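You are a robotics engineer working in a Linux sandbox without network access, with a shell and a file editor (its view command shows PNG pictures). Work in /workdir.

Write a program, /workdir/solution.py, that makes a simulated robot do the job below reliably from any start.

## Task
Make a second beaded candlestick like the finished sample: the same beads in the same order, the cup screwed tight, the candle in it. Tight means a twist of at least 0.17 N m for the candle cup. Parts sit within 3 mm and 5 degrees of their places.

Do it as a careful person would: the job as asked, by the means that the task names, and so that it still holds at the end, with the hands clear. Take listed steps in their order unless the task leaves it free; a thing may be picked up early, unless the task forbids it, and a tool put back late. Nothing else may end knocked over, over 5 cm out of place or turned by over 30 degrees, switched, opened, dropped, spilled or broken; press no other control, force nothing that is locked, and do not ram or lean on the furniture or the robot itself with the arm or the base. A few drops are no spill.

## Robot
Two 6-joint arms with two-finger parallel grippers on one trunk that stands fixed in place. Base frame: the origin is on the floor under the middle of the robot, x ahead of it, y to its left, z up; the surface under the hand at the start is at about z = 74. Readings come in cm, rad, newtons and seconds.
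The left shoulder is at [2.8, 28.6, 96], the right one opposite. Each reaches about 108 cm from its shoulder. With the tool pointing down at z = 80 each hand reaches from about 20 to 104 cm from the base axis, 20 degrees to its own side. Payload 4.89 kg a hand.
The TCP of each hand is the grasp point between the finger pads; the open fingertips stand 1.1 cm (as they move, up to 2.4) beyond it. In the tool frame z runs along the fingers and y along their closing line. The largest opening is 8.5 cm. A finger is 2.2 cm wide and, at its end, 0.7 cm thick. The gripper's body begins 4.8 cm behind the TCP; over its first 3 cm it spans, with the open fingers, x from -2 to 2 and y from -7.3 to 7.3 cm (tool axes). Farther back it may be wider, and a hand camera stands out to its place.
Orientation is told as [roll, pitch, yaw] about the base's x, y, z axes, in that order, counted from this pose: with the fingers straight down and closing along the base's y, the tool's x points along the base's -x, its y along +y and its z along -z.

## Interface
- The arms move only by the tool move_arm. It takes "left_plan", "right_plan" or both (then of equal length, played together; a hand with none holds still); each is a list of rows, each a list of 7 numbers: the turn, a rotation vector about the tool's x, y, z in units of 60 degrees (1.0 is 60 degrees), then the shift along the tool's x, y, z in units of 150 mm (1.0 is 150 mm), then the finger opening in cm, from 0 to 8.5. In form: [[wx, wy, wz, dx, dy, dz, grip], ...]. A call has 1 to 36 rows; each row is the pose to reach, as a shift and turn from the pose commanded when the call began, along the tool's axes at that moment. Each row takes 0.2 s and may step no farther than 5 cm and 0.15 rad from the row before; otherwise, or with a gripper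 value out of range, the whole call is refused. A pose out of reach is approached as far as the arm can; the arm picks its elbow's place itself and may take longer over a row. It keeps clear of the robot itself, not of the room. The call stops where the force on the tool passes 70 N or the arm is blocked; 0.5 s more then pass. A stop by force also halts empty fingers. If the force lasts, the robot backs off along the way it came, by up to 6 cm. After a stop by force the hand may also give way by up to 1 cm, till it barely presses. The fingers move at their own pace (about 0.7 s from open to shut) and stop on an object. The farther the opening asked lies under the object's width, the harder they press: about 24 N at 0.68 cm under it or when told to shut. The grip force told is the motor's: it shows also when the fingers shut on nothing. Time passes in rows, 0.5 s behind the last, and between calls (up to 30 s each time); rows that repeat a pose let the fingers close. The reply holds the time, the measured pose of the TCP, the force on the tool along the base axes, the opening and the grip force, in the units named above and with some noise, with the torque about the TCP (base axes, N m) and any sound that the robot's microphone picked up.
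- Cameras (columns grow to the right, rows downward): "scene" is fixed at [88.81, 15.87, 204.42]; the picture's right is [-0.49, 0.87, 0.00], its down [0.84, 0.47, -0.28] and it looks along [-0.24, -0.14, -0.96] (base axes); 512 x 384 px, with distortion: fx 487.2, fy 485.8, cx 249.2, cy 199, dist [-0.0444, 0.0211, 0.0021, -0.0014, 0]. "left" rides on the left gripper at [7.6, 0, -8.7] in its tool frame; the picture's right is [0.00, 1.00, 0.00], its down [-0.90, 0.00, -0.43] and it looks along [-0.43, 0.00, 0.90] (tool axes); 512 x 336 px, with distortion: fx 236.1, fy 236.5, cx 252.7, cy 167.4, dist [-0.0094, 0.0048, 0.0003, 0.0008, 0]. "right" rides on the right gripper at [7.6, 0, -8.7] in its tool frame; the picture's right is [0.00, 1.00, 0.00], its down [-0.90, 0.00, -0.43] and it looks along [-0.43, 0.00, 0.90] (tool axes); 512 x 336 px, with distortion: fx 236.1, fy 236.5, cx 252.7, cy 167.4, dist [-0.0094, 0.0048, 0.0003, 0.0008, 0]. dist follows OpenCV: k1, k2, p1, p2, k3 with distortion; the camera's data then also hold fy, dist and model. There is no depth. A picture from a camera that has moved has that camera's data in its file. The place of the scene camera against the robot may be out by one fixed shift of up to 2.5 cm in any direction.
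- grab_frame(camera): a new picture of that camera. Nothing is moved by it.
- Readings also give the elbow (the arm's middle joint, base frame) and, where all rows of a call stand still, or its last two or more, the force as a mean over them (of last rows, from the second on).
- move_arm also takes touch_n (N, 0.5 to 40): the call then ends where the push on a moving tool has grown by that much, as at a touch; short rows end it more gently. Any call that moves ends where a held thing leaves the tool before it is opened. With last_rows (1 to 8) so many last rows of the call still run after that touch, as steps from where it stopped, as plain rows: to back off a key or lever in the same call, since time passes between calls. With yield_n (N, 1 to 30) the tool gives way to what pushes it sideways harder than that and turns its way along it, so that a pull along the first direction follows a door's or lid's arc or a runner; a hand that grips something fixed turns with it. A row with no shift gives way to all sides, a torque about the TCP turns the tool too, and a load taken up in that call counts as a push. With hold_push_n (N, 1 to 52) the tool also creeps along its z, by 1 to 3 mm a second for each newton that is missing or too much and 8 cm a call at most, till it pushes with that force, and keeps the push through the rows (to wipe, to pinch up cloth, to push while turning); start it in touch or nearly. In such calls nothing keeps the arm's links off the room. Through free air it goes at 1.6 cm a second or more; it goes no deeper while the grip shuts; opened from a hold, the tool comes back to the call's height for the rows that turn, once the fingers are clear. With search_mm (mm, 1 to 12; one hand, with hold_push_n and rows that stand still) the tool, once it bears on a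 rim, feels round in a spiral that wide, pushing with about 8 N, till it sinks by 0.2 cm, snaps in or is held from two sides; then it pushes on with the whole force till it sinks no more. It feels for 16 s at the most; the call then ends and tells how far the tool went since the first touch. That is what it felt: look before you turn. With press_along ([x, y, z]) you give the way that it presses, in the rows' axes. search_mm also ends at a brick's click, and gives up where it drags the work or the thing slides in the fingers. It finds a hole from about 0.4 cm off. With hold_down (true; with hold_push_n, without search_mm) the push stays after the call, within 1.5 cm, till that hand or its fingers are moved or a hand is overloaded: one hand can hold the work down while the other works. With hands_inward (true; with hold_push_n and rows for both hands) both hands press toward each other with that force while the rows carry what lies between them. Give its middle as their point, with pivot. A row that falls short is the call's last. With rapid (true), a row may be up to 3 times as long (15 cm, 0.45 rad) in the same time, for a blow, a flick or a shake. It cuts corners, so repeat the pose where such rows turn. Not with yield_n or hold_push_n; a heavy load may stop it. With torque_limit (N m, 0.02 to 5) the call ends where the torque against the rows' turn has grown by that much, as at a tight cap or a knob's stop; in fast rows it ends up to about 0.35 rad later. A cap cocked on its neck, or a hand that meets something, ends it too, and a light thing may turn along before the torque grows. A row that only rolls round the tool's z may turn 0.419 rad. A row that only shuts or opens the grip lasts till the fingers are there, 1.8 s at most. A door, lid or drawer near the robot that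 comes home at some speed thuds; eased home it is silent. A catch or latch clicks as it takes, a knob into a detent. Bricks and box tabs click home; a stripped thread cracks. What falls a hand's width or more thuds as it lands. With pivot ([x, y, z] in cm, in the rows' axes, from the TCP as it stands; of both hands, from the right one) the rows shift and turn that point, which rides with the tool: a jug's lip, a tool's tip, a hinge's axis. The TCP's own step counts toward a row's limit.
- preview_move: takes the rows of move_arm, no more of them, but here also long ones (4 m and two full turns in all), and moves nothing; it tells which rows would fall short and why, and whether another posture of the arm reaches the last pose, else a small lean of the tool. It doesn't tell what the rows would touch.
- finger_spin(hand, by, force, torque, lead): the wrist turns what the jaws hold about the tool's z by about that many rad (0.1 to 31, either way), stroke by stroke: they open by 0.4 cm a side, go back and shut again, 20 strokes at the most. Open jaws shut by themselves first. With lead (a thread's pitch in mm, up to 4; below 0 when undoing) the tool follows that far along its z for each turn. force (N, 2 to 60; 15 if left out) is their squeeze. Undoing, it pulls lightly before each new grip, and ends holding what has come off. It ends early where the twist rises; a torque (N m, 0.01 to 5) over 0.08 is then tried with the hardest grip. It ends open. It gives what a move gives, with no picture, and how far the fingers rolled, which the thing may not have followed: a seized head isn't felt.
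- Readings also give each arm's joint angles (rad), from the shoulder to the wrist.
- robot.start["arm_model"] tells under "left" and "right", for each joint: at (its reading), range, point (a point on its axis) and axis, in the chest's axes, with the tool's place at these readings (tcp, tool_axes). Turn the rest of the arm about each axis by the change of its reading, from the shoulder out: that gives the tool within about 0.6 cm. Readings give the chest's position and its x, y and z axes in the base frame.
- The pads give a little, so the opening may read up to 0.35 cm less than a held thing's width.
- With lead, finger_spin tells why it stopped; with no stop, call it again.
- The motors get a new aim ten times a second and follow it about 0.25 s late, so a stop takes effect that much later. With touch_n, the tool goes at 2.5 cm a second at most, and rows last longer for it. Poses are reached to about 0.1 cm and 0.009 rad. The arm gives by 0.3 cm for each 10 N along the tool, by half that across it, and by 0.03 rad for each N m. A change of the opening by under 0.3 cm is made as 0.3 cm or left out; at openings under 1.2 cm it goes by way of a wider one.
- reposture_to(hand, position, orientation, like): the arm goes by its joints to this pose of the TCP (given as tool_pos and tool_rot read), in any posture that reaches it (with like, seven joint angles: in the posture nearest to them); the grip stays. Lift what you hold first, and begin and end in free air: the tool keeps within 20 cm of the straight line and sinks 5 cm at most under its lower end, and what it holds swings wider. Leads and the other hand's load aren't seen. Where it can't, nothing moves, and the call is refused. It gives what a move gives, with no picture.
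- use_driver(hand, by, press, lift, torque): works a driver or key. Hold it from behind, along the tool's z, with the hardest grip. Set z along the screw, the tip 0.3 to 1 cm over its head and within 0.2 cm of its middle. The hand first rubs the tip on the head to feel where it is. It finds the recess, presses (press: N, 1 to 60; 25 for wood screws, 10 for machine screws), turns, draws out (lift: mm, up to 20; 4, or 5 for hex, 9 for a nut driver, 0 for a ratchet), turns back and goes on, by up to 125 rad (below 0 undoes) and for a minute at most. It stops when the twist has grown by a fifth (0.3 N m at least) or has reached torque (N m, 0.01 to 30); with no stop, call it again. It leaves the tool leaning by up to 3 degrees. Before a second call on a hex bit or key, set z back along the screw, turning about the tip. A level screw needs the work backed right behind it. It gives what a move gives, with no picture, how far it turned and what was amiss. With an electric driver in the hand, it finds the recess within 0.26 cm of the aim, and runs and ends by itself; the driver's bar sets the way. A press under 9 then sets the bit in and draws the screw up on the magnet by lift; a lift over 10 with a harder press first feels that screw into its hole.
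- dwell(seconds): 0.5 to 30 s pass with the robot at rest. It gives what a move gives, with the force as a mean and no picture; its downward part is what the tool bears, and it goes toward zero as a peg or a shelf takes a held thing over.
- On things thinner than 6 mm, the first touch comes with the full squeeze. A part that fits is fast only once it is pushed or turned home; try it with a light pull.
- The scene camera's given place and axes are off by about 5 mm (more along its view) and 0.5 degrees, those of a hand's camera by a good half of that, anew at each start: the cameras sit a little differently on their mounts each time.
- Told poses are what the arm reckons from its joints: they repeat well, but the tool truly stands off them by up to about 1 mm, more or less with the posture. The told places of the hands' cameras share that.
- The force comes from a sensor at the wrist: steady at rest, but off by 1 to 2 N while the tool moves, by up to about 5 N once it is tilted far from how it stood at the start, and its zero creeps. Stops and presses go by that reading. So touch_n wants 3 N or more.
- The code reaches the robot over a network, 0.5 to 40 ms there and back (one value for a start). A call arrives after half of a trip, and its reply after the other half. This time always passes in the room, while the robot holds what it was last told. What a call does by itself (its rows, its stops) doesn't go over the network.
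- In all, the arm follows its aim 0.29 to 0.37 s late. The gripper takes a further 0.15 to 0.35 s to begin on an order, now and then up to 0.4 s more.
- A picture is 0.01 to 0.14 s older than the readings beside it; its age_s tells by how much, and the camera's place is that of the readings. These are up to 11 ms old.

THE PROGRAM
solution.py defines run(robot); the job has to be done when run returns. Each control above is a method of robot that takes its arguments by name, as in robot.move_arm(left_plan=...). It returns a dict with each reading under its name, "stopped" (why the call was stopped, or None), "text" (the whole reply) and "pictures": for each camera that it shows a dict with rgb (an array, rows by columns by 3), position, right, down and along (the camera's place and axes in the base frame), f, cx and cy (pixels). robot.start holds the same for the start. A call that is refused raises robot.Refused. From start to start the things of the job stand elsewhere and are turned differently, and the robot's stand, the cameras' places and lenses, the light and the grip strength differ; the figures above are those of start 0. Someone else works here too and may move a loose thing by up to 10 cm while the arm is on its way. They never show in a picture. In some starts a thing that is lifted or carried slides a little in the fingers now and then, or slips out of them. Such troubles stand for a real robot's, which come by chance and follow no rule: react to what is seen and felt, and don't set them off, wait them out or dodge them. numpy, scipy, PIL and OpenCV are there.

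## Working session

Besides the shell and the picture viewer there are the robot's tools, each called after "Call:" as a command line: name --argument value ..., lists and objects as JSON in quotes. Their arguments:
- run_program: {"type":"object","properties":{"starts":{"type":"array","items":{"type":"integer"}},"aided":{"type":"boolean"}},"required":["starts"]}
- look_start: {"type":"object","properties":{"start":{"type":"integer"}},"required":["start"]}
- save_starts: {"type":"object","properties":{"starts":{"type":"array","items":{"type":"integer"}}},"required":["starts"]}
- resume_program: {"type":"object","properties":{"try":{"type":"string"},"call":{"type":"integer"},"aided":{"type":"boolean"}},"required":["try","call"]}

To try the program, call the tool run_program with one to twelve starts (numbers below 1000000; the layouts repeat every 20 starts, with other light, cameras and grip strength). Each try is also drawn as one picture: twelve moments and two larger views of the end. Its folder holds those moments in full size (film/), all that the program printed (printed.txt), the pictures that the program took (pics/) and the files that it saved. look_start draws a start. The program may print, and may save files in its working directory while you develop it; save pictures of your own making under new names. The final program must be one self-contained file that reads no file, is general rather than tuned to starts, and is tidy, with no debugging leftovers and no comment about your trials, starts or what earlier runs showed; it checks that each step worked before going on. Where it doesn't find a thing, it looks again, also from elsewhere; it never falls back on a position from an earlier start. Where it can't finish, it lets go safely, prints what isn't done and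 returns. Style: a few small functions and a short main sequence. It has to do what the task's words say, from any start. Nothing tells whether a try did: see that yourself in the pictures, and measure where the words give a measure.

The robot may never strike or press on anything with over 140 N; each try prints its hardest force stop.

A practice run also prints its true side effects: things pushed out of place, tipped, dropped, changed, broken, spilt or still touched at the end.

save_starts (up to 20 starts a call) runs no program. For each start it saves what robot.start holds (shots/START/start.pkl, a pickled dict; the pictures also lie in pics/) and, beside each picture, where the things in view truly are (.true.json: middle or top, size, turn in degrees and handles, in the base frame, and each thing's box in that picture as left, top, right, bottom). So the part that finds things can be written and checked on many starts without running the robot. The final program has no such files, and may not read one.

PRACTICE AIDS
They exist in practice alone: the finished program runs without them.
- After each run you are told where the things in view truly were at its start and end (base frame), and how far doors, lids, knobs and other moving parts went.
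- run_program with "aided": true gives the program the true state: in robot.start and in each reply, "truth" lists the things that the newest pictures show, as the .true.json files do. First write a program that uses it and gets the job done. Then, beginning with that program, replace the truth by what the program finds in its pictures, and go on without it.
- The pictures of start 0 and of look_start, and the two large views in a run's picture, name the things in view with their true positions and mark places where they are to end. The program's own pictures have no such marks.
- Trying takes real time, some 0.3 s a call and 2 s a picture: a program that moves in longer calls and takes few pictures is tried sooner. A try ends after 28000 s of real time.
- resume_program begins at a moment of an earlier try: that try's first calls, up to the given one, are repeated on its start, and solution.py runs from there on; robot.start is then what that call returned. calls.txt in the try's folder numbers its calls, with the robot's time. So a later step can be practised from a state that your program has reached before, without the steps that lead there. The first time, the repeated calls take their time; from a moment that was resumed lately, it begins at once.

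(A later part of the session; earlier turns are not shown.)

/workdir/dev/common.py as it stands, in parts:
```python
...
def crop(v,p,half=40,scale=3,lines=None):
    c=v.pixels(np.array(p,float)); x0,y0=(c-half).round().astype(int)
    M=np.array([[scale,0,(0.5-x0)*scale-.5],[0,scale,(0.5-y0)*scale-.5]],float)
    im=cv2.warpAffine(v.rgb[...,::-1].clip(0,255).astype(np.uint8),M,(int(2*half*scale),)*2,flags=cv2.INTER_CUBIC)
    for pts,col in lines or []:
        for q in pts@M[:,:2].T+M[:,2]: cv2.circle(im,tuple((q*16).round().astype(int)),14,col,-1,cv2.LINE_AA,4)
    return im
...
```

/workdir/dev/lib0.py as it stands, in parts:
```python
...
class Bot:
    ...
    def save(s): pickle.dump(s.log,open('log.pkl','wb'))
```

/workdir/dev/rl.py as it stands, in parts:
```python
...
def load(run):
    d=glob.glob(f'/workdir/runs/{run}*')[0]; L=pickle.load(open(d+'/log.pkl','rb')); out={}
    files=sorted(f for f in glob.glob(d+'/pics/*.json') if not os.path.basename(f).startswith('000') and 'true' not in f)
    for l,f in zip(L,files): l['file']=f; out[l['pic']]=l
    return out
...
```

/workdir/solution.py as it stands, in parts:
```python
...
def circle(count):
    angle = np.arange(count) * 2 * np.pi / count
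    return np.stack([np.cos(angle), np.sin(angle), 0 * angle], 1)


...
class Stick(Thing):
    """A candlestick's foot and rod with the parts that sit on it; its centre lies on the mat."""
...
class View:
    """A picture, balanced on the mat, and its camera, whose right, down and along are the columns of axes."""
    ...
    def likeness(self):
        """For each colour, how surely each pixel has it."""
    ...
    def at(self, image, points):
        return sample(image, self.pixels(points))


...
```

View /workdir/view/s705.png

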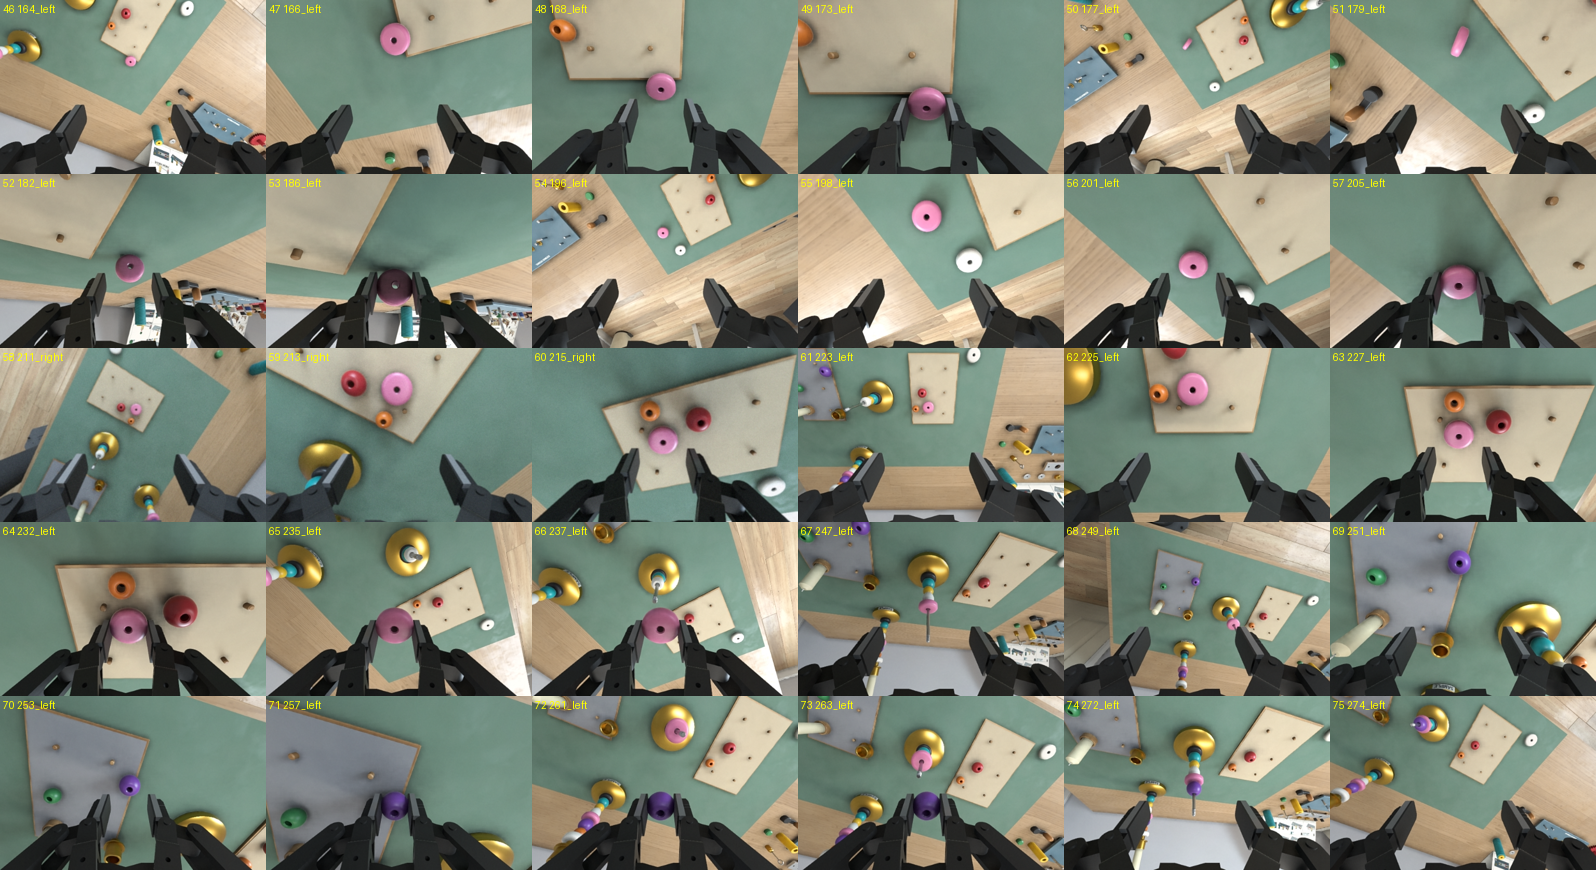

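View /workdir/view/s780.png

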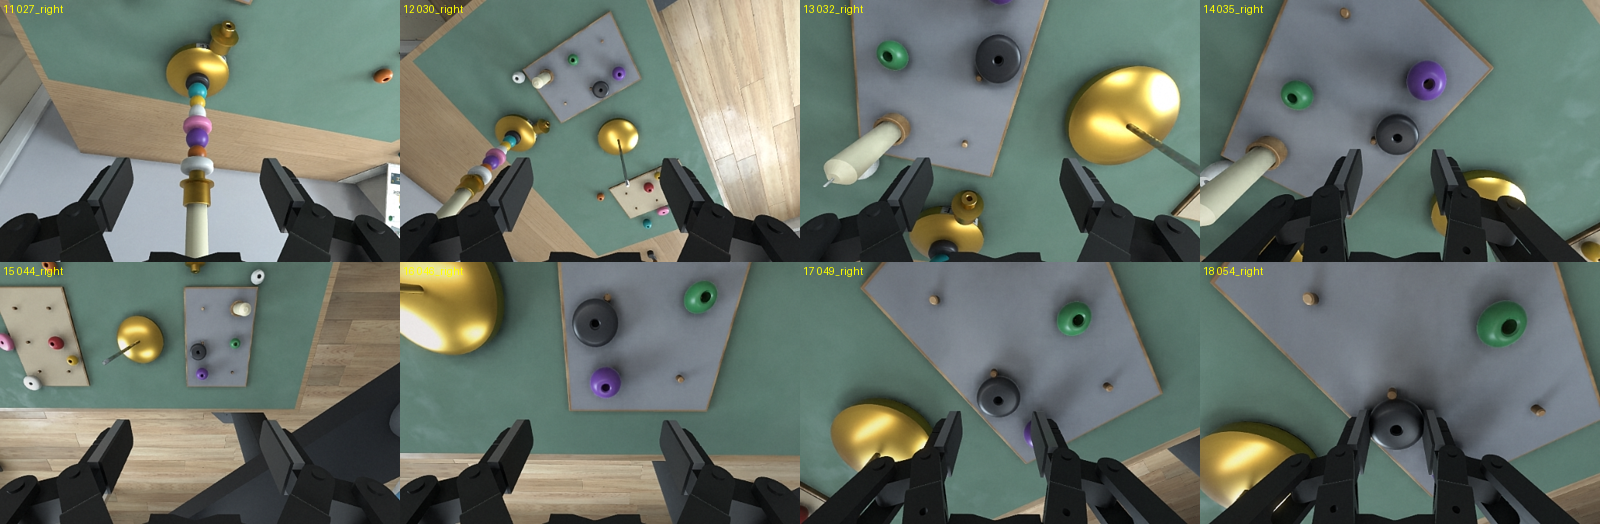

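Call:
run_program --starts '[820,842,865,886,891,913,934,957,978,999,1010,1032]'

```text
start 820: the program ran to its end; ended at 809 s after 364 calls; force stops 0; side effects: none; picture: runs/028_start820/film.png
truly, at the start (base frame, cm): bare candlestick foot middle [63.4, -6.4, 83.3], turned 100.0 degrees; black disc bead middle [52.6, -14.0, 75.2], turned 26.0 degrees; teal round bead middle [91.7, 12.8, 75.2], turned 23.0 degrees; small yellow bead middle [71.8, 8.2, 75.5], turned -50.0 degrees; white barrel bead middle [54.7, -32.1, 75.3], turned -136.0 degrees; pink disc bead middle [85.0, 15.6, 75.0], turned -110.0 degrees; purple round bead middle [48.2, -11.3, 75.8], turned 45.0 degrees; small orange bead middle [84.4, -5.3, 74.9], turned 149.0 degrees; white disc bead middle [76.2, 20.7, 75.2], turned -136.0 degrees; candle middle [53.0, -26.2, 78.9], turned 45.0 degrees; candle cup middle [65.0, -25.4, 75.8], turned -117.0 degrees; finished sample candlestick middle [69.2, -31.8, 88.0], turned -148.0 degrees; small green bead middle [48.0, -21.3, 75.5], turned 45.0 degrees; grey bead board middle [50.6, -18.8, 75.0], turned -135.0 degrees; red round bead middle [76.3, 7.0, 75.8], turned 45.0 degrees; beige bead board middle [78.8, 9.5, 74.6], turned -135.0 degrees
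truly, at the end (base frame, cm): bare candlestick foot middle [63.4, -6.4, 83.3], turned 100.0 degrees; black disc bead middle [63.5, -6.5, 77.0], turned 2.0 degrees; teal round bead middle [63.4, -6.4, 78.9], turned -25.0 degrees; small yellow bead middle [63.4, -6.4, 81.1], turned -96.0 degrees; white barrel bead middle [63.4, -6.4, 83.4], turned -79.0 degrees; pink disc bead middle [63.4, -6.5, 85.3], turned -175.0 degrees; purple round bead middle [63.5, -6.5, 87.2], turned 45.0 degrees; small orange bead middle [63.4, -6.5, 89.4], turned -174.0 degrees; white disc bead middle [63.4, -6.5, 91.0], turned 178.0 degrees; candle middle [63.4, -6.4, 97.5], turned 68.0 degrees; candle cup middle [63.4, -6.4, 93.5], turned -107.0 degrees
Trying again: the black disc bead was not gripped.
Trying again: the cup was not gripped.
The candlestick is finished.

start 842: the program ran to its end; ended at 758 s after 361 calls; force stops 0; side effects: none; picture: runs/028_start842/film.png
truly, at the start (base frame, cm): bare candlestick foot middle [64.5, -1.2, 83.3], turned 148.0 degrees; black disc bead middle [56.8, -14.3, 75.0], turned -117.0 degrees; teal round bead middle [86.7, 4.2, 75.8], turned 76.0 degrees; small yellow bead middle [67.7, 12.3, 75.5], turned 26.0 degrees; white barrel bead middle [41.7, -14.0, 75.9], turned -43.0 degrees; pink disc bead middle [82.3, 14.7, 75.2], turned -121.0 degrees; purple round bead middle [48.6, -7.3, 75.8], turned -119.0 degrees; small orange bead middle [85.6, -2.9, 74.9], turned -130.0 degrees; white disc bead middle [94.3, 11.0, 74.6], turned 135.0 degrees; candle middle [51.7, -27.0, 78.9], turned 39.0 degrees; candle cup middle [65.1, -19.6, 75.8], turned 121.0 degrees; finished sample candlestick middle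 [75.8, -29.5, 88.0], turned -136.0 degrees; small green bead middle [47.3, -21.6, 75.5], turned 39.0 degrees; grey bead board middle [50.1, -19.3, 75.0], turned -141.0 degrees; red round bead middle [75.7, 7.4, 75.8], turned 40.0 degrees; beige bead board middle [78.4, 9.8, 74.6], turned -140.0 degrees
truly, at the end (base frame, cm): bare candlestick foot middle [64.4, -1.3, 83.3], turned 148.0 degrees; black disc bead middle [64.5, -1.3, 77.0], turned -102.0 degrees; teal round bead middle [64.4, -1.2, 78.9], turned 24.0 degrees; small yellow bead middle [64.4, -1.3, 81.1], turned 23.0 degrees; white barrel bead middle [64.4, -1.2, 83.4], turned 20.0 degrees; pink disc bead middle [64.4, -1.2, 85.3], turned -112.0 degrees; purple round bead middle [64.5, -1.2, 87.2], turned -127.0 degrees; small orange bead middle [64.4, -1.3, 89.4], turned -161.0 degrees; white disc bead middle [64.4, -1.3, 91.0], turned 57.0 degrees; candle middle [64.4, -1.3, 97.5], turned 57.0 degrees; candle cup middle [64.4, -1.3, 93.5], turned 160.0 degrees
The candlestick is finished.

start 865: the program ran to its end; ended at 688 s after 323 calls; force stops 0; side effects: none; picture: runs/028_start865/film.png
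truly, at the start (base frame, cm): bare candlestick foot middle [63.3, 6.3, 83.3], turned -174.0 degrees; black disc bead middle [49.3, -3.8, 75.2], turned 44.0 degrees; teal round bead middle [67.9, 26.9, 75.8], turned 66.0 degrees; small yellow bead middle [65.1, 22.1, 75.5], turned -123.0 degrees; white barrel bead middle [54.8, -15.6, 75.3], turned -59.0 degrees; pink disc bead middle [87.1, 15.1, 75.0], turned 89.0 degrees; purple round bead middle [48.1, 1.7, 75.8], turned 33.0 degrees; small orange bead middle [74.7, 12.4, 75.5], turned 55.0 degrees; white disc bead middle [76.1, 35.6, 74.6], turned -144.0 degrees; candle middle [49.0, -13.8, 78.9], turned 44.0 degrees; candle cup middle [57.5, -7.0, 76.4], turned 35.0 degrees; finished sample candlestick middle [73.0, -18.1, 88.0], turned -133.0 degrees; red round bead middle [72.8, 17.6, 75.8], turned 45.0 degrees; beige bead board middle [75.3, 20.1, 74.6], turned -135.0 degrees; small green bead middle [44.1, -8.8, 75.5], turned 44.0 degrees; grey bead board middle [46.7, -6.3, 75.0], turned -136.0 degrees
truly, at the end (base frame, cm): bare candlestick foot middle [69.0, 5.4, 83.3], turned -173.0 degrees; black disc bead middle [69.0, 5.4, 77.0], turned -4.0 degrees; teal round bead middle [69.0, 5.4, 78.9], turned 37.0 degrees; small yellow bead middle [69.0, 5.4, 81.1], turned -174.0 degrees; white barrel bead middle [69.0, 5.5, 83.4], turned 25.0 degrees; pink disc bead middle [68.9, 5.4, 85.3], turned 113.0 degrees; purple round bead middle [69.0, 5.4, 87.2], turned 39.0 degrees; small orange bead middle [69.0, 5.5, 89.4], turned 30.0 degrees; white disc bead middle [69.0, 5.5, 91.0], turned -171.0 degrees; candle middle [69.0, 5.4, 97.5], turned 8.0 degrees; candle cup middle [69.0, 5.4, 93.5], turned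 -31.0 degrees
Trying again: the cup has slid in the fingers.
The candlestick is finished.

start 886: the program ran to its end; ended at 811 s after 380 calls; force stops 0; side effects: none; picture: runs/028_start886/film.png
truly, at the start (base frame, cm): bare candlestick foot middle [60.9, 0.9, 83.3], turned 111.0 degrees; black disc bead middle [50.2, -8.3, 75.2], turned -128.0 degrees; teal round bead middle [75.8, 17.0, 75.8], turned 46.0 degrees; small yellow bead middle [64.9, 17.9, 75.5], turned 31.0 degrees; white barrel bead middle [39.0, -23.3, 75.3], turned 138.0 degrees; pink disc bead middle [84.7, 20.3, 74.6], turned 25.0 degrees; purple round bead middle [43.0, -3.9, 75.8], turned 102.0 degrees; small orange bead middle [73.3, -0.6, 75.1], turned -93.0 degrees; white disc bead middle [77.5, 27.6, 74.6], turned 73.0 degrees; candle middle [48.3, -21.4, 78.9], turned 44.0 degrees; candle cup middle [58.7, -10.2, 75.8], turned 55.0 degrees; finished sample candlestick middle [67.3, -27.1, 88.0], turned -101.0 degrees; red round bead middle [72.8, 10.5, 75.8], turned 45.0 degrees; beige bead board middle [75.3, 13.1, 74.6], turned -135.0 degrees; grey bead board middle [46.0, -13.8, 75.0], turned -136.0 degrees; small green bead middle [43.4, -16.3, 75.5], turned 44.0 degrees
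truly, at the end (base frame, cm): bare candlestick foot middle [60.9, 0.9, 83.3], turned 111.0 degrees; black disc bead middle [60.9, 0.9, 77.0], turned -114.0 degrees; teal round bead middle [60.9, 0.9, 78.9], turned 21.0 degrees; small yellow bead middle [60.9, 1.0, 81.1], turned 23.0 degrees; white barrel bead middle [60.8, 0.9, 83.4], turned 157.0 degrees; pink disc bead middle [60.9, 0.9, 85.3], turned 8.0 degrees; purple round bead middle [61.0, 0.9, 87.2], turned 77.0 degrees; small orange bead middle [61.0, 0.9, 89.4], turned 171.0 degrees; white disc bead middle [61.0, 0.9, 91.0], turned 53.0 degrees; candle middle [60.9, 0.9, 97.5], turned 37.0 degrees; candle cup middle [60.9, 0.9, 93.5], turned 111.0 degrees
Trying again: the cup has slid in the fingers.
The candlestick is finished.

start 891: the program ran to its end; ended at 689 s after 323 calls; force stops 0; side effects: none; picture: runs/028_start891/film.png
truly, at the start (base frame, cm): bare candlestick foot middle [72.0, 9.8, 83.3], turned 123.0 degrees; black disc bead middle [55.6, 3.1, 75.2], turned 44.0 degrees; teal round bead middle [90.4, 34.9, 75.2], turned -170.0 degrees; small yellow bead middle [70.2, 36.1, 74.9], turned -78.0 degrees; white barrel bead middle [50.3, -7.3, 75.9], turned -35.0 degrees; pink disc bead middle [92.3, 21.1, 75.2], turned 157.0 degrees; purple round bead middle [50.9, 12.0, 75.8], turned 134.0 degrees; small orange bead middle [74.5, 25.1, 75.5], turned 31.0 degrees; white disc bead middle [84.5, 41.9, 74.6], turned 102.0 degrees; candle middle [55.3, -7.0, 78.9], turned 44.0 degrees; candle cup middle [67.0, -6.7, 75.8], turned -147.0 degrees; small green bead middle [50.4, -1.9, 75.5], turned 44.0 degrees; grey bead board middle [53.0, 0.6, 75.0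], turned -136.0 degrees; finished sample candlestick middle [77.3, -12.2, 88.0], turned -123.0 degrees; red round bead middle [79.8, 24.7, 75.8], turned 45.0 degrees; beige bead board middle [82.4, 27.2, 74.6], turned -135.0 degrees
truly, at the end (base frame, cm): bare candlestick foot middle [72.0, 9.8, 83.3], turned 123.0 degrees; black disc bead middle [72.0, 9.8, 77.0], turned 46.0 degrees; teal round bead middle [72.1, 9.8, 78.9], turned 167.0 degrees; small yellow bead middle [72.0, 9.9, 81.1], turned -89.0 degrees; white barrel bead middle [72.0, 9.8, 83.4], turned -44.0 degrees; pink disc bead middle [72.0, 9.8, 85.3], turned 106.0 degrees; purple round bead middle [72.0, 9.9, 87.2], turned 140.0 degrees; small orange bead middle [72.0, 9.9, 89.4], turned 20.0 degrees; white disc bead middle [72.0, 9.8, 91.0], turned 88.0 degrees; candle middle [72.0, 9.8, 97.5], turned 44.0 degrees; candle cup middle [72.0, 9.8, 93.5], turned -164.0 degrees
Trying again: the pink disc bead is not where it was seen.
The candlestick is finished.

start 913: the program ran to its end; ended at 719 s after 339 calls; force stops 0; side effects: none; picture: runs/028_start913/film.png
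truly, at the start (base frame, cm): bare candlestick foot middle [60.5, 1.0, 83.3], turned 16.0 degrees; black disc bead middle [50.1, -10.8, 75.2], turned 46.0 degrees; teal round bead middle [89.4, 13.6, 75.2], turned 83.0 degrees; small yellow bead middle [76.4, -0.4, 74.9], turned 140.0 degrees; white barrel bead middle [46.5, -26.2, 75.2], turned 136.0 degrees; pink disc bead middle [78.2, 17.9, 75.2], turned -34.0 degrees; purple round bead middle [45.1, -5.9, 75.8], turned 46.0 degrees; small orange bead middle [77.7, 5.6, 75.5], turned 45.0 degrees; white disc bead middle [68.9, 20.7, 75.2], turned 9.0 degrees; candle middle [50.2, -20.8, 78.9], turned 46.0 degrees; candle cup middle [62.9, -19.0, 75.8], turned 53.0 degrees; finished sample candlestick middle [70.2, -26.1, 88.0], turned -110.0 degrees; red round bead middle [72.8, 10.5, 75.8], turned 45.0 degrees; beige bead board middle [75.3, 13.1, 74.6], turned -135.0 degrees; small green bead middle [45.1, -16.0, 75.5], turned 46.0 degrees; grey bead board middle [47.6, -13.4, 75.0], turned -134.0 degrees
truly, at the end (base frame, cm): bare candlestick foot middle [60.5, 1.0, 83.3], turned 16.0 degrees; black disc bead middle [60.4, 1.1, 77.0], turned 61.0 degrees; teal round bead middle [60.5, 1.1, 78.9], turned 40.0 degrees; small yellow bead middle [60.5, 1.1, 81.1], turned 105.0 degrees; white barrel bead middle [60.5, 1.1, 83.4], turned 131.0 degrees; pink disc bead middle [60.5, 1.0, 85.3], turned -34.0 degrees; purple round bead middle [60.4, 1.1, 87.2], turned 41.0 degrees; small orange bead middle [60.4, 1.1, 89.4], turned 46.0 degrees; white disc bead middle [60.4, 1.1, 91.0], turned -22.0 degrees; candle middle [60.4, 1.1, 97.5], turned 68.0 degrees; candle cup middle [60.5, 1.0, 93.5], turned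 46.0 degrees
The candlestick is finished.

start 934: the program ran to its end; ended at 638 s after 297 calls; force stops 0; side effects: none; picture: runs/028_start934/film.png
truly, at the start (base frame, cm): bare candlestick foot middle [58.9, -4.0, 83.3], turned -147.0 degrees; black disc bead middle [51.5, -16.8, 75.2], turned 22.0 degrees; teal round bead middle [81.4, 16.4, 75.2], turned -130.0 degrees; small yellow bead middle [64.3, 9.4, 75.5], turned -99.0 degrees; white barrel bead middle [51.8, -35.0, 75.3], turned -22.0 degrees; pink disc bead middle [84.7, -1.8, 75.0], turned -66.0 degrees; purple round bead middle [47.5, -13.0, 75.8], turned 116.0 degrees; small orange bead middle [77.8, -3.4, 75.5], turned -20.0 degrees; white disc bead middle [77.9, 20.3, 74.6], turned 39.0 degrees; candle middle [49.4, -29.8, 78.9], turned 45.0 degrees; candle cup middle [56.7, -27.0, 76.4], turned 9.0 degrees; finished sample candlestick middle [66.1, -31.7, 88.0], turned -138.0 degrees; small green bead middle [44.5, -24.8, 75.5], turned 45.0 degrees; grey bead board middle [47.0, -22.3, 75.0], turned -135.0 degrees; red round bead middle [72.8, 3.4, 75.8], turned 45.0 degrees; beige bead board middle [75.3, 6.0, 74.6], turned -135.0 degrees
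truly, at the end (base frame, cm): bare candlestick foot middle [58.9, -4.0, 83.3], turned -147.0 degrees; black disc bead middle [58.9, -4.0, 77.0], turned 70.0 degrees; teal round bead middle [58.9, -4.0, 78.9], turned -134.0 degrees; small yellow bead middle [58.9, -4.1, 81.1], turned -114.0 degrees; white barrel bead middle [58.9, -4.0, 83.4], turned 48.0 degrees; pink disc bead middle [58.9, -4.1, 85.3], turned -23.0 degrees; purple round bead middle [58.9, -4.1, 87.2], turned 141.0 degrees; small orange bead middle [58.9, -4.0, 89.4], turned -42.0 degrees; white disc bead middle [58.9, -4.1, 91.0], turned 17.0 degrees; candle middle [58.9, -4.0, 97.5], turned 45.0 degrees; candle cup middle [58.9, -4.0, 93.5], turned -23.0 degrees
The candlestick is finished.

start 957: the program ran to its end; ended at 911 s after 432 calls; force stops 0; side effects: none; picture: runs/028_start957/film.png
truly, at the start (base frame, cm): bare candlestick foot middle [79.2, 2.9, 83.3], turned -115.0 degrees; black disc bead middle [65.5, -2.1, 75.2], turned 19.0 degrees; teal round bead middle [102.6, 22.7, 75.2], turned 20.0 degrees; small yellow bead middle [76.8, 21.8, 75.1], turned 27.0 degrees; white barrel bead middle [49.9, -14.1, 75.3], turned -143.0 degrees; pink disc bead middle [90.2, 33.8, 74.6], turned 40.0 degrees; purple round bead middle [59.3, 2.3, 75.8], turned 76.0 degrees; small orange bead middle [93.9, 8.4, 75.5], turned 37.0 degrees; white disc bead middle [90.9, 20.6, 75.2], turned 137.0 degrees; candle middle [63.6, -15.6, 78.9], turned 45.0 degrees; candle cup middle [75.3, -5.8, 75.8], turned -52.0 degrees; small green bead middle [58.6, -10.7, 75.5], turned 45.0 degrees; grey bead board middle [61.2, -8.1, 75.0], turned -135.0 degrees; finished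 sample candlestick middle [78.9, -21.5, 88.0], turned -165.0 degrees; red round bead middle [87.8, 14.4, 75.8], turned 44.0 degrees; beige bead board middle [90.4, 16.9, 74.6], turned -136.0 degrees
truly, at the end (base frame, cm): bare candlestick foot middle [79.2, 2.9, 83.3], turned -116.0 degrees; black disc bead middle [79.2, 2.9, 77.0], turned -26.0 degrees; teal round bead middle [79.2, 2.9, 78.9], turned 19.0 degrees; small yellow bead middle [79.2, 3.0, 81.1], turned -130.0 degrees; white barrel bead middle [79.1, 3.0, 83.4], turned 140.0 degrees; pink disc bead middle [79.1, 3.0, 85.3], turned -26.0 degrees; purple round bead middle [79.1, 2.9, 87.2], turned 49.0 degrees; small orange bead middle [79.1, 3.0, 89.4], turned -107.0 degrees; white disc bead middle [79.1, 3.0, 91.0], turned 112.0 degrees; candle middle [79.1, 3.0, 97.5], turned -67.0 degrees; candle cup middle [79.2, 2.9, 93.5], turned 144.0 degrees
Trying again: the teal round bead is not where it was seen.
The candlestick is finished.

start 978: the program ran to its end; ended at 695 s after 327 calls; force stops 0; side effects: none; picture: runs/028_start978/film.png
truly, at the start (base frame, cm): bare candlestick foot middle [62.3, 5.1, 83.3], turned -149.0 degrees; black disc bead middle [50.0, -5.8, 75.2], turned 45.0 degrees; teal round bead middle [91.4, 20.8, 75.2], turned 51.0 degrees; small yellow bead middle [63.0, 28.9, 74.9], turned -169.0 degrees; white barrel bead middle [32.9, -10.4, 75.3], turned 18.0 degrees; pink disc bead middle [85.2, 18.7, 75.2], turned -69.0 degrees; purple round bead middle [45.1, -0.9, 75.8], turned 45.0 degrees; small orange bead middle [75.6, 11.1, 75.5], turned -126.0 degrees; white disc bead middle [73.5, 29.7, 75.2], turned 175.0 degrees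; candle middle [49.9, -15.9, 78.9], turned 45.0 degrees; candle cup middle [59.5, -5.0, 75.8], turned 93.0 degrees; finished sample candlestick middle [66.2, -16.8, 88.0], turned -150.0 degrees; small green bead middle [44.9, -10.9, 75.5], turned 45.0 degrees; grey bead board middle [47.5, -8.4, 75.0], turned -135.0 degrees; red round bead middle [72.5, 17.0, 75.8], turned 48.0 degrees; beige bead board middle [74.9, 19.7, 74.6], turned -132.0 degrees
truly, at the end (base frame, cm): bare candlestick foot middle [62.3, 5.0, 83.3], turned -149.0 degrees; black disc bead middle [62.3, 5.0, 77.0], turned -7.0 degrees; teal round bead middle [62.3, 5.1, 78.9], turned -3.0 degrees; small yellow bead middle [62.3, 5.1, 81.1], turned 169.0 degrees; white barrel bead middle [62.2, 5.1, 83.4], turned -2.0 degrees; pink disc bead middle [62.3, 5.0, 85.3], turned -59.0 degrees; purple round bead middle [62.3, 5.0, 87.2], turned 58.0 degrees; small orange bead middle [62.3, 5.0, 89.4], turned -148.0 degrees; white disc bead middle [62.3, 5.0, 91.0], turned 151.0 degrees; candle middle [62.2, 5.0, 97.5], turned 22.0 degrees; candle cup middle [62.3, 5.0, 93.5], turned 8.0 degrees
The candlestick is finished.

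start 999: the program ran to its end; ended at 657 s after 308 calls; force stops 0; side effects: none; picture: runs/028_start999/film.png
truly, at the start (base frame, cm): bare candlestick foot middle [59.3, -8.8, 83.3], turned -41.0 degrees; black disc bead middle [54.6, -18.0, 75.0], turned -159.0 degrees; teal round bead middle [90.6, 7.2, 75.2], turned 144.0 degrees; small yellow bead middle [72.4, -7.5, 74.9], turned 52.0 degrees; white barrel bead middle [37.4, -30.0, 75.3], turned -148.0 degrees; pink disc bead middle [80.2, 11.0, 75.2], turned -50.0 degrees; purple round bead middle [40.8, -10.1, 75.2], turned 146.0 degrees; small orange bead middle [77.3, -1.4, 75.5], turned 44.0 degrees; white disc bead middle [68.7, 11.0, 75.2], turned 136.0 degrees; candle middle [50.5, -31.3, 78.9], turned 43.0 degrees; candle cup middle [60.0, -25.6, 76.4], turned -169.0 degrees; finished sample candlestick middle [67.3, -35.4, 88.0], turned -152.0 degrees; small green bead middle [45.7, -26.2, 75.5], turned 43.0 degrees; grey bead board middle [48.4, -23.7, 75.0], turned -137.0 degrees; red round bead middle [72.5, 3.7, 75.8], turned 44.0 degrees; beige bead board middle [75.1, 6.2, 74.6], turned -136.0 degrees
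truly, at the end (base frame, cm): bare candlestick foot middle [59.3, -8.8, 83.3], turned -41.0 degrees; black disc bead middle [59.2, -8.8, 77.0], turned -147.0 degrees; teal round bead middle [59.3, -8.8, 78.9], turned 83.0 degrees; small yellow bead middle [59.2, -8.9, 81.1], turned 50.0 degrees; white barrel bead middle [59.3, -8.9, 83.4], turned 173.0 degrees; pink disc bead middle [59.3, -8.8, 85.3], turned -85.0 degrees; purple round bead middle [59.3, -8.7, 87.2], turned 138.0 degrees; small orange bead middle [59.2, -8.8, 89.4], turned 42.0 degrees; white disc bead middle [59.2, -8.8, 91.0], turned 99.0 degrees; candle middle [59.3, -8.8, 97.5], turned 56.0 degrees; candle cup middle [59.3, -8.8, 93.5], turned 167.0 degrees
The candlestick is finished.

start 1010: the program ran to its end; ended at 686 s after 322 calls; force stops 0; side effects: none; picture: runs/028_start1010/film.png
truly, at the start (base frame, cm): bare candlestick foot middle [68.3, 11.4, 83.3], turned 6.0 degrees; black disc bead middle [56.6, 1.5, 75.2], turned 45.0 degrees; teal round bead middle [102.5, 21.0, 75.4], turned 38.0 degrees; small yellow bead middle [79.3, 12.1, 75.1], turned 92.0 degrees; white barrel bead middle [47.6, -11.0, 75.3], turned -1.0 degrees; pink disc bead middle [92.5, 30.6, 74.6], turned 163.0 degrees; purple round bead middle [54.5, 8.0, 75.8], turned -174.0 degrees; small orange bead middle [66.3, 30.0, 74.9], turned 168.0 degrees; white disc bead middle [84.1, 35.4, 75.2], turned 108.0 degrees; candle middle [56.5, -8.6, 78.9], turned 45.0 degrees; candle cup middle [64.3, -6.2, 76.4], turned 173.0 degrees; small green bead middle [51.5, -3.6, 75.5], turned 45.0 degrees; grey bead board middle [54.1, -1.1, 75.0], turned -135.0 degrees; finished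 sample candlestick middle [75.6, -13.9, 88.0], turned -162.0 degrees; red round bead middle [80.4, 24.6, 75.8], turned 41.0 degrees; beige bead board middle [83.1, 27.0, 74.6], turned -139.0 degrees
truly, at the end (base frame, cm): bare candlestick foot middle [68.3, 11.4, 83.3], turned 6.0 degrees; black disc bead middle [68.2, 11.4, 77.0], turned 29.0 degrees; teal round bead middle [68.3, 11.5, 78.9], turned -6.0 degrees; small yellow bead middle [68.3, 11.4, 81.1], turned 34.0 degrees; white barrel bead middle [68.3, 11.4, 83.4], turned -26.0 degrees; pink disc bead middle [68.3, 11.4, 85.3], turned 124.0 degrees; purple round bead middle [68.2, 11.4, 87.2], turned -162.0 degrees; small orange bead middle [68.2, 11.4, 89.4], turned 153.0 degrees; white disc bead middle [68.3, 11.4, 91.0], turned 108.0 degrees; candle middle [68.2, 11.4, 97.5], turned 53.0 degrees; candle cup middle [68.3, 11.4, 93.5], turned 148.0 degrees
Trying again: the teal round bead is not where it was seen.
The candlestick is finished.

start 1032: the program ran to its end; ended at 717 s after 319 calls; force stops 0; side effects: none; picture: runs/028_start1032/film.png
truly, at the start (base frame, cm): bare candlestick foot middle [73.4, -0.5, 83.3], turned -97.0 degrees; black disc bead middle [60.5, -8.5, 75.2], turned 46.0 degrees; teal round bead middle [87.9, 16.7, 75.8], turned 53.0 degrees; small yellow bead middle [74.1, 18.2, 75.5], turned 132.0 degrees; white barrel bead middle [53.2, -9.4, 75.9], turned 131.0 degrees; pink disc bead middle [99.9, 19.1, 74.6], turned 32.0 degrees; purple round bead middle [54.6, -2.4, 75.8], turned -41.0 degrees; small orange bead middle [88.3, 9.1, 75.5], turned 45.0 degrees; white disc bead middle [87.1, 27.8, 75.0], turned 84.0 degrees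; candle middle [60.6, -18.6, 78.9], turned 46.0 degrees; candle cup middle [65.6, -13.4, 76.4], turned 46.0 degrees; small green bead middle [55.5, -13.7, 75.5], turned 46.0 degrees; grey bead board middle [58.0, -11.1, 75.0], turned -134.0 degrees; finished sample candlestick middle [76.1, -22.8, 88.0], turned -147.0 degrees; red round bead middle [83.4, 14.1, 75.8], turned 45.0 degrees; beige bead board middle [85.9, 16.6, 74.6], turned -135.0 degrees
truly, at the end (base frame, cm): bare candlestick foot middle [74.9, -6.9, 83.3], turned -98.0 degrees; black disc bead middle [74.8, -7.0, 77.0], turned 51.0 degrees; pink disc bead middle [74.8, -7.0, 85.3], turned -18.0 degrees; white disc bead middle [74.8, -6.9, 91.0], turned 29.0 degrees; candle middle [74.8, -6.9, 97.5], turned 38.0 degrees; candle cup middle [74.9, -6.9, 93.5], turned -9.0 degrees
The candlestick is finished.
```

```bash
cd /workdir && for d in runs/028_start*; do grep -c finger_spin $d/calls.txt; done | tr '\n' ' '; echo; cat runs/02[678]_start*/printed.txt | grep Trying | sed -E 's/Trying again: the (.* bead|cup|candle) //' | sort | uniq -c; for d in runs/02[678]_start*; do cmp -s $d/solution.py solution.py || echo differs $d; done; python3 - <<'E'
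import os,glob
from PIL import Image,ImageDraw
runs=sorted(glob.glob('runs/02[678]_start*'))
W=Image.new('RGB',(12*130,3*280))
for i,r in enumerate(runs):
    n=sorted([n for n in os.listdir(r+'/pics') if n.endswith('.png')],key=lambda n:int(n.split('_')[0]))[-1]
    im=Image.open(f'{r}/pics/{n}').convert('RGB').crop((190,0,320,280)).rotate(180); ImageDraw.Draw(im).text((3,3),r.split('start')[1],fill=(255,0,0)); W.paste(im,(i%12*130,i//12*280))
W.save('view/ends.png')
W=Image.new('RGB',(8*200,6*131))
for k,r in enumerate(['runs/026_start644','runs/028_start865','runs/028_start1032']):
    ns=sorted([n for n in os.listdir(r+'/pics') if n.endswith('.png')],key=lambda n:int(n.split('_')[0]))[:16]
    for i,n in enumerate(ns):
        im=Image.open(f'{r}/pics/{n}').convert('RGB').resize((200,131)); ImageDraw.Draw(im).text((3,3),r.split('start')[1]+' '+n[:-4],fill=(255,0,0)); W.paste(im,(i%8*200,(2*k+i//8)*131))
W.save('view/feet.png')
E
```

```text
3 3 3 3 3 3 3 3 3 3 3 3 
      1 did not go on.
     11 has slid in the fingers.
     10 is not where it was seen.
      4 slipped out of the fingers.
      6 was not gripped.
```

View /workdir/view/ends.png

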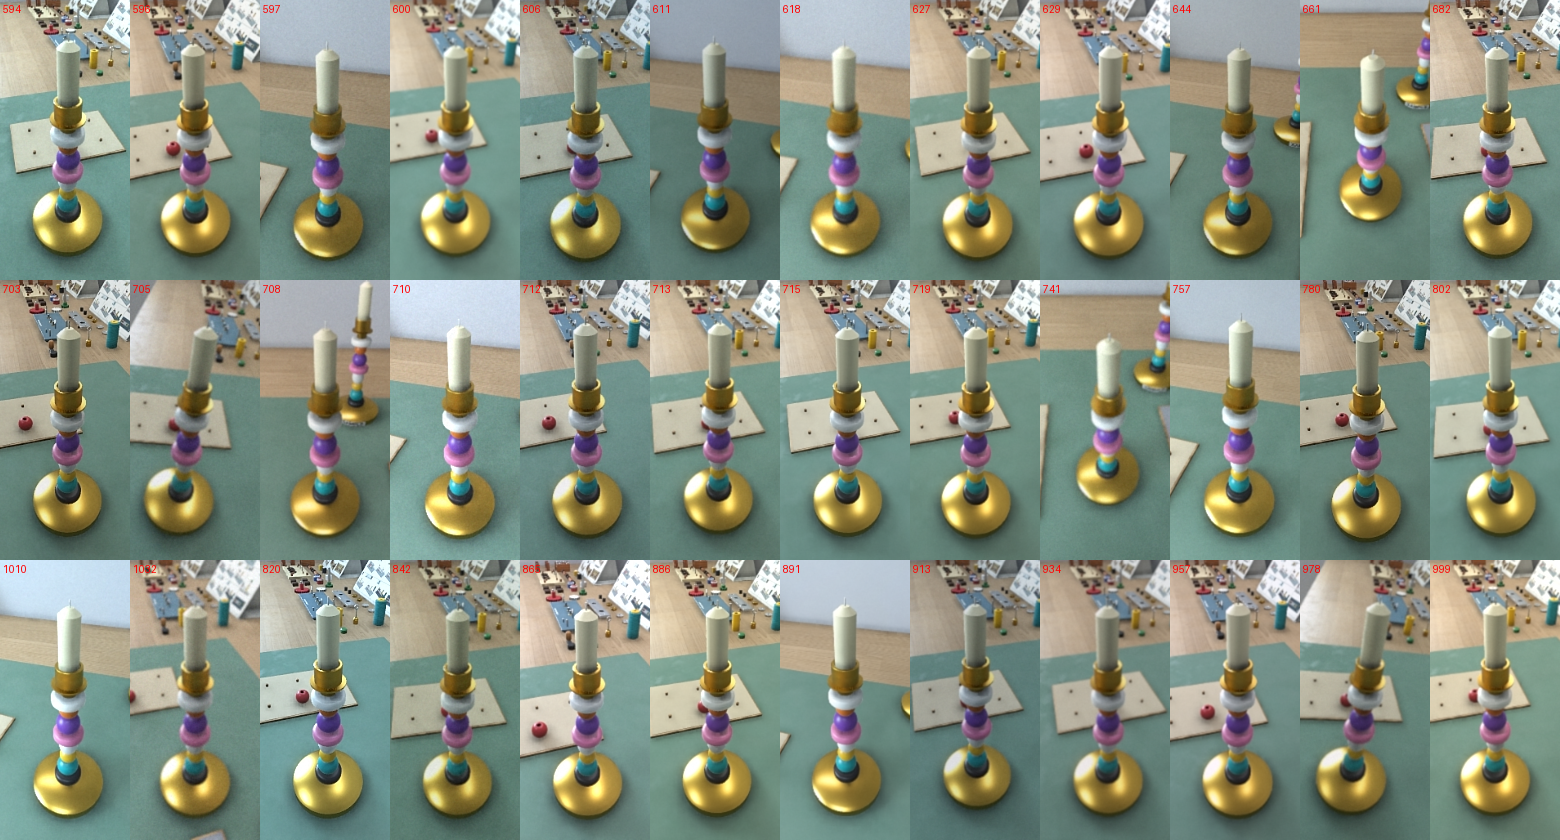

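```bash
cd /workdir && cat > dev/foot_when.py <<'E'
import sys,os,json,numpy as np
from PIL import Image
src=open('/workdir/solution.py').read(); exec(src)
for r,a,b in (('026_start644',(60.7,19.0),(65.1,14.5)),('028_start865',(63.3,6.3),(69.0,5.4)),('028_start1032',(73.4,-0.5),(74.9,-6.9))):
    d=f'runs/{r}/pics/'; out=[]; st=Stick('foot'); low=[]
    for n in sorted([n for n in os.listdir(d) if n.endswith('.png')],key=lambda n:int(n.split('_')[0])):
        if 'scene' in n: continue
        p=json.load(open(d+n[:-4]+'.json')); p['rgb']=np.array(Image.open(d+n).convert('RGB')); v=View(p)
        s=[float(v.at(v.likeness['yellow'],np.array([*c,75.2])+4.3*circle(24)).mean()) for c in (a,b)]
        tag='old' if s[0]>max(.6,s[1]+.2) else 'new' if s[1]>max(.6,s[0]+.2) else '?'
        out.append((n[:-4],tag,round(p['position'][2])))
        if sum(t=='new' for _,t,_ in out)>1: break
    print(r,out[-7:])
E
python3 dev/foot_when.py
```

```text
026_start644 [('000_left', 'old', 108), ('000_right', 'old', 110), ('003_right', 'old', 116), ('007_left', '?', 116), ('010_left', 'new', 106), ('012_left', 'new', 106)]
028_start865 [('000_left', 'old', 109), ('000_right', 'old', 110), ('004_right', 'old', 116), ('008_left', 'old', 116), ('013_right', 'new', 106), ('015_right', 'new', 106)]
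028_start1032 [('000_left', '?', 109), ('000_right', 'old', 110), ('004_right', 'old', 116), ('008_left', '?', 112), ('013_right', 'new', 106), ('015_right', 'new', 106)]
```

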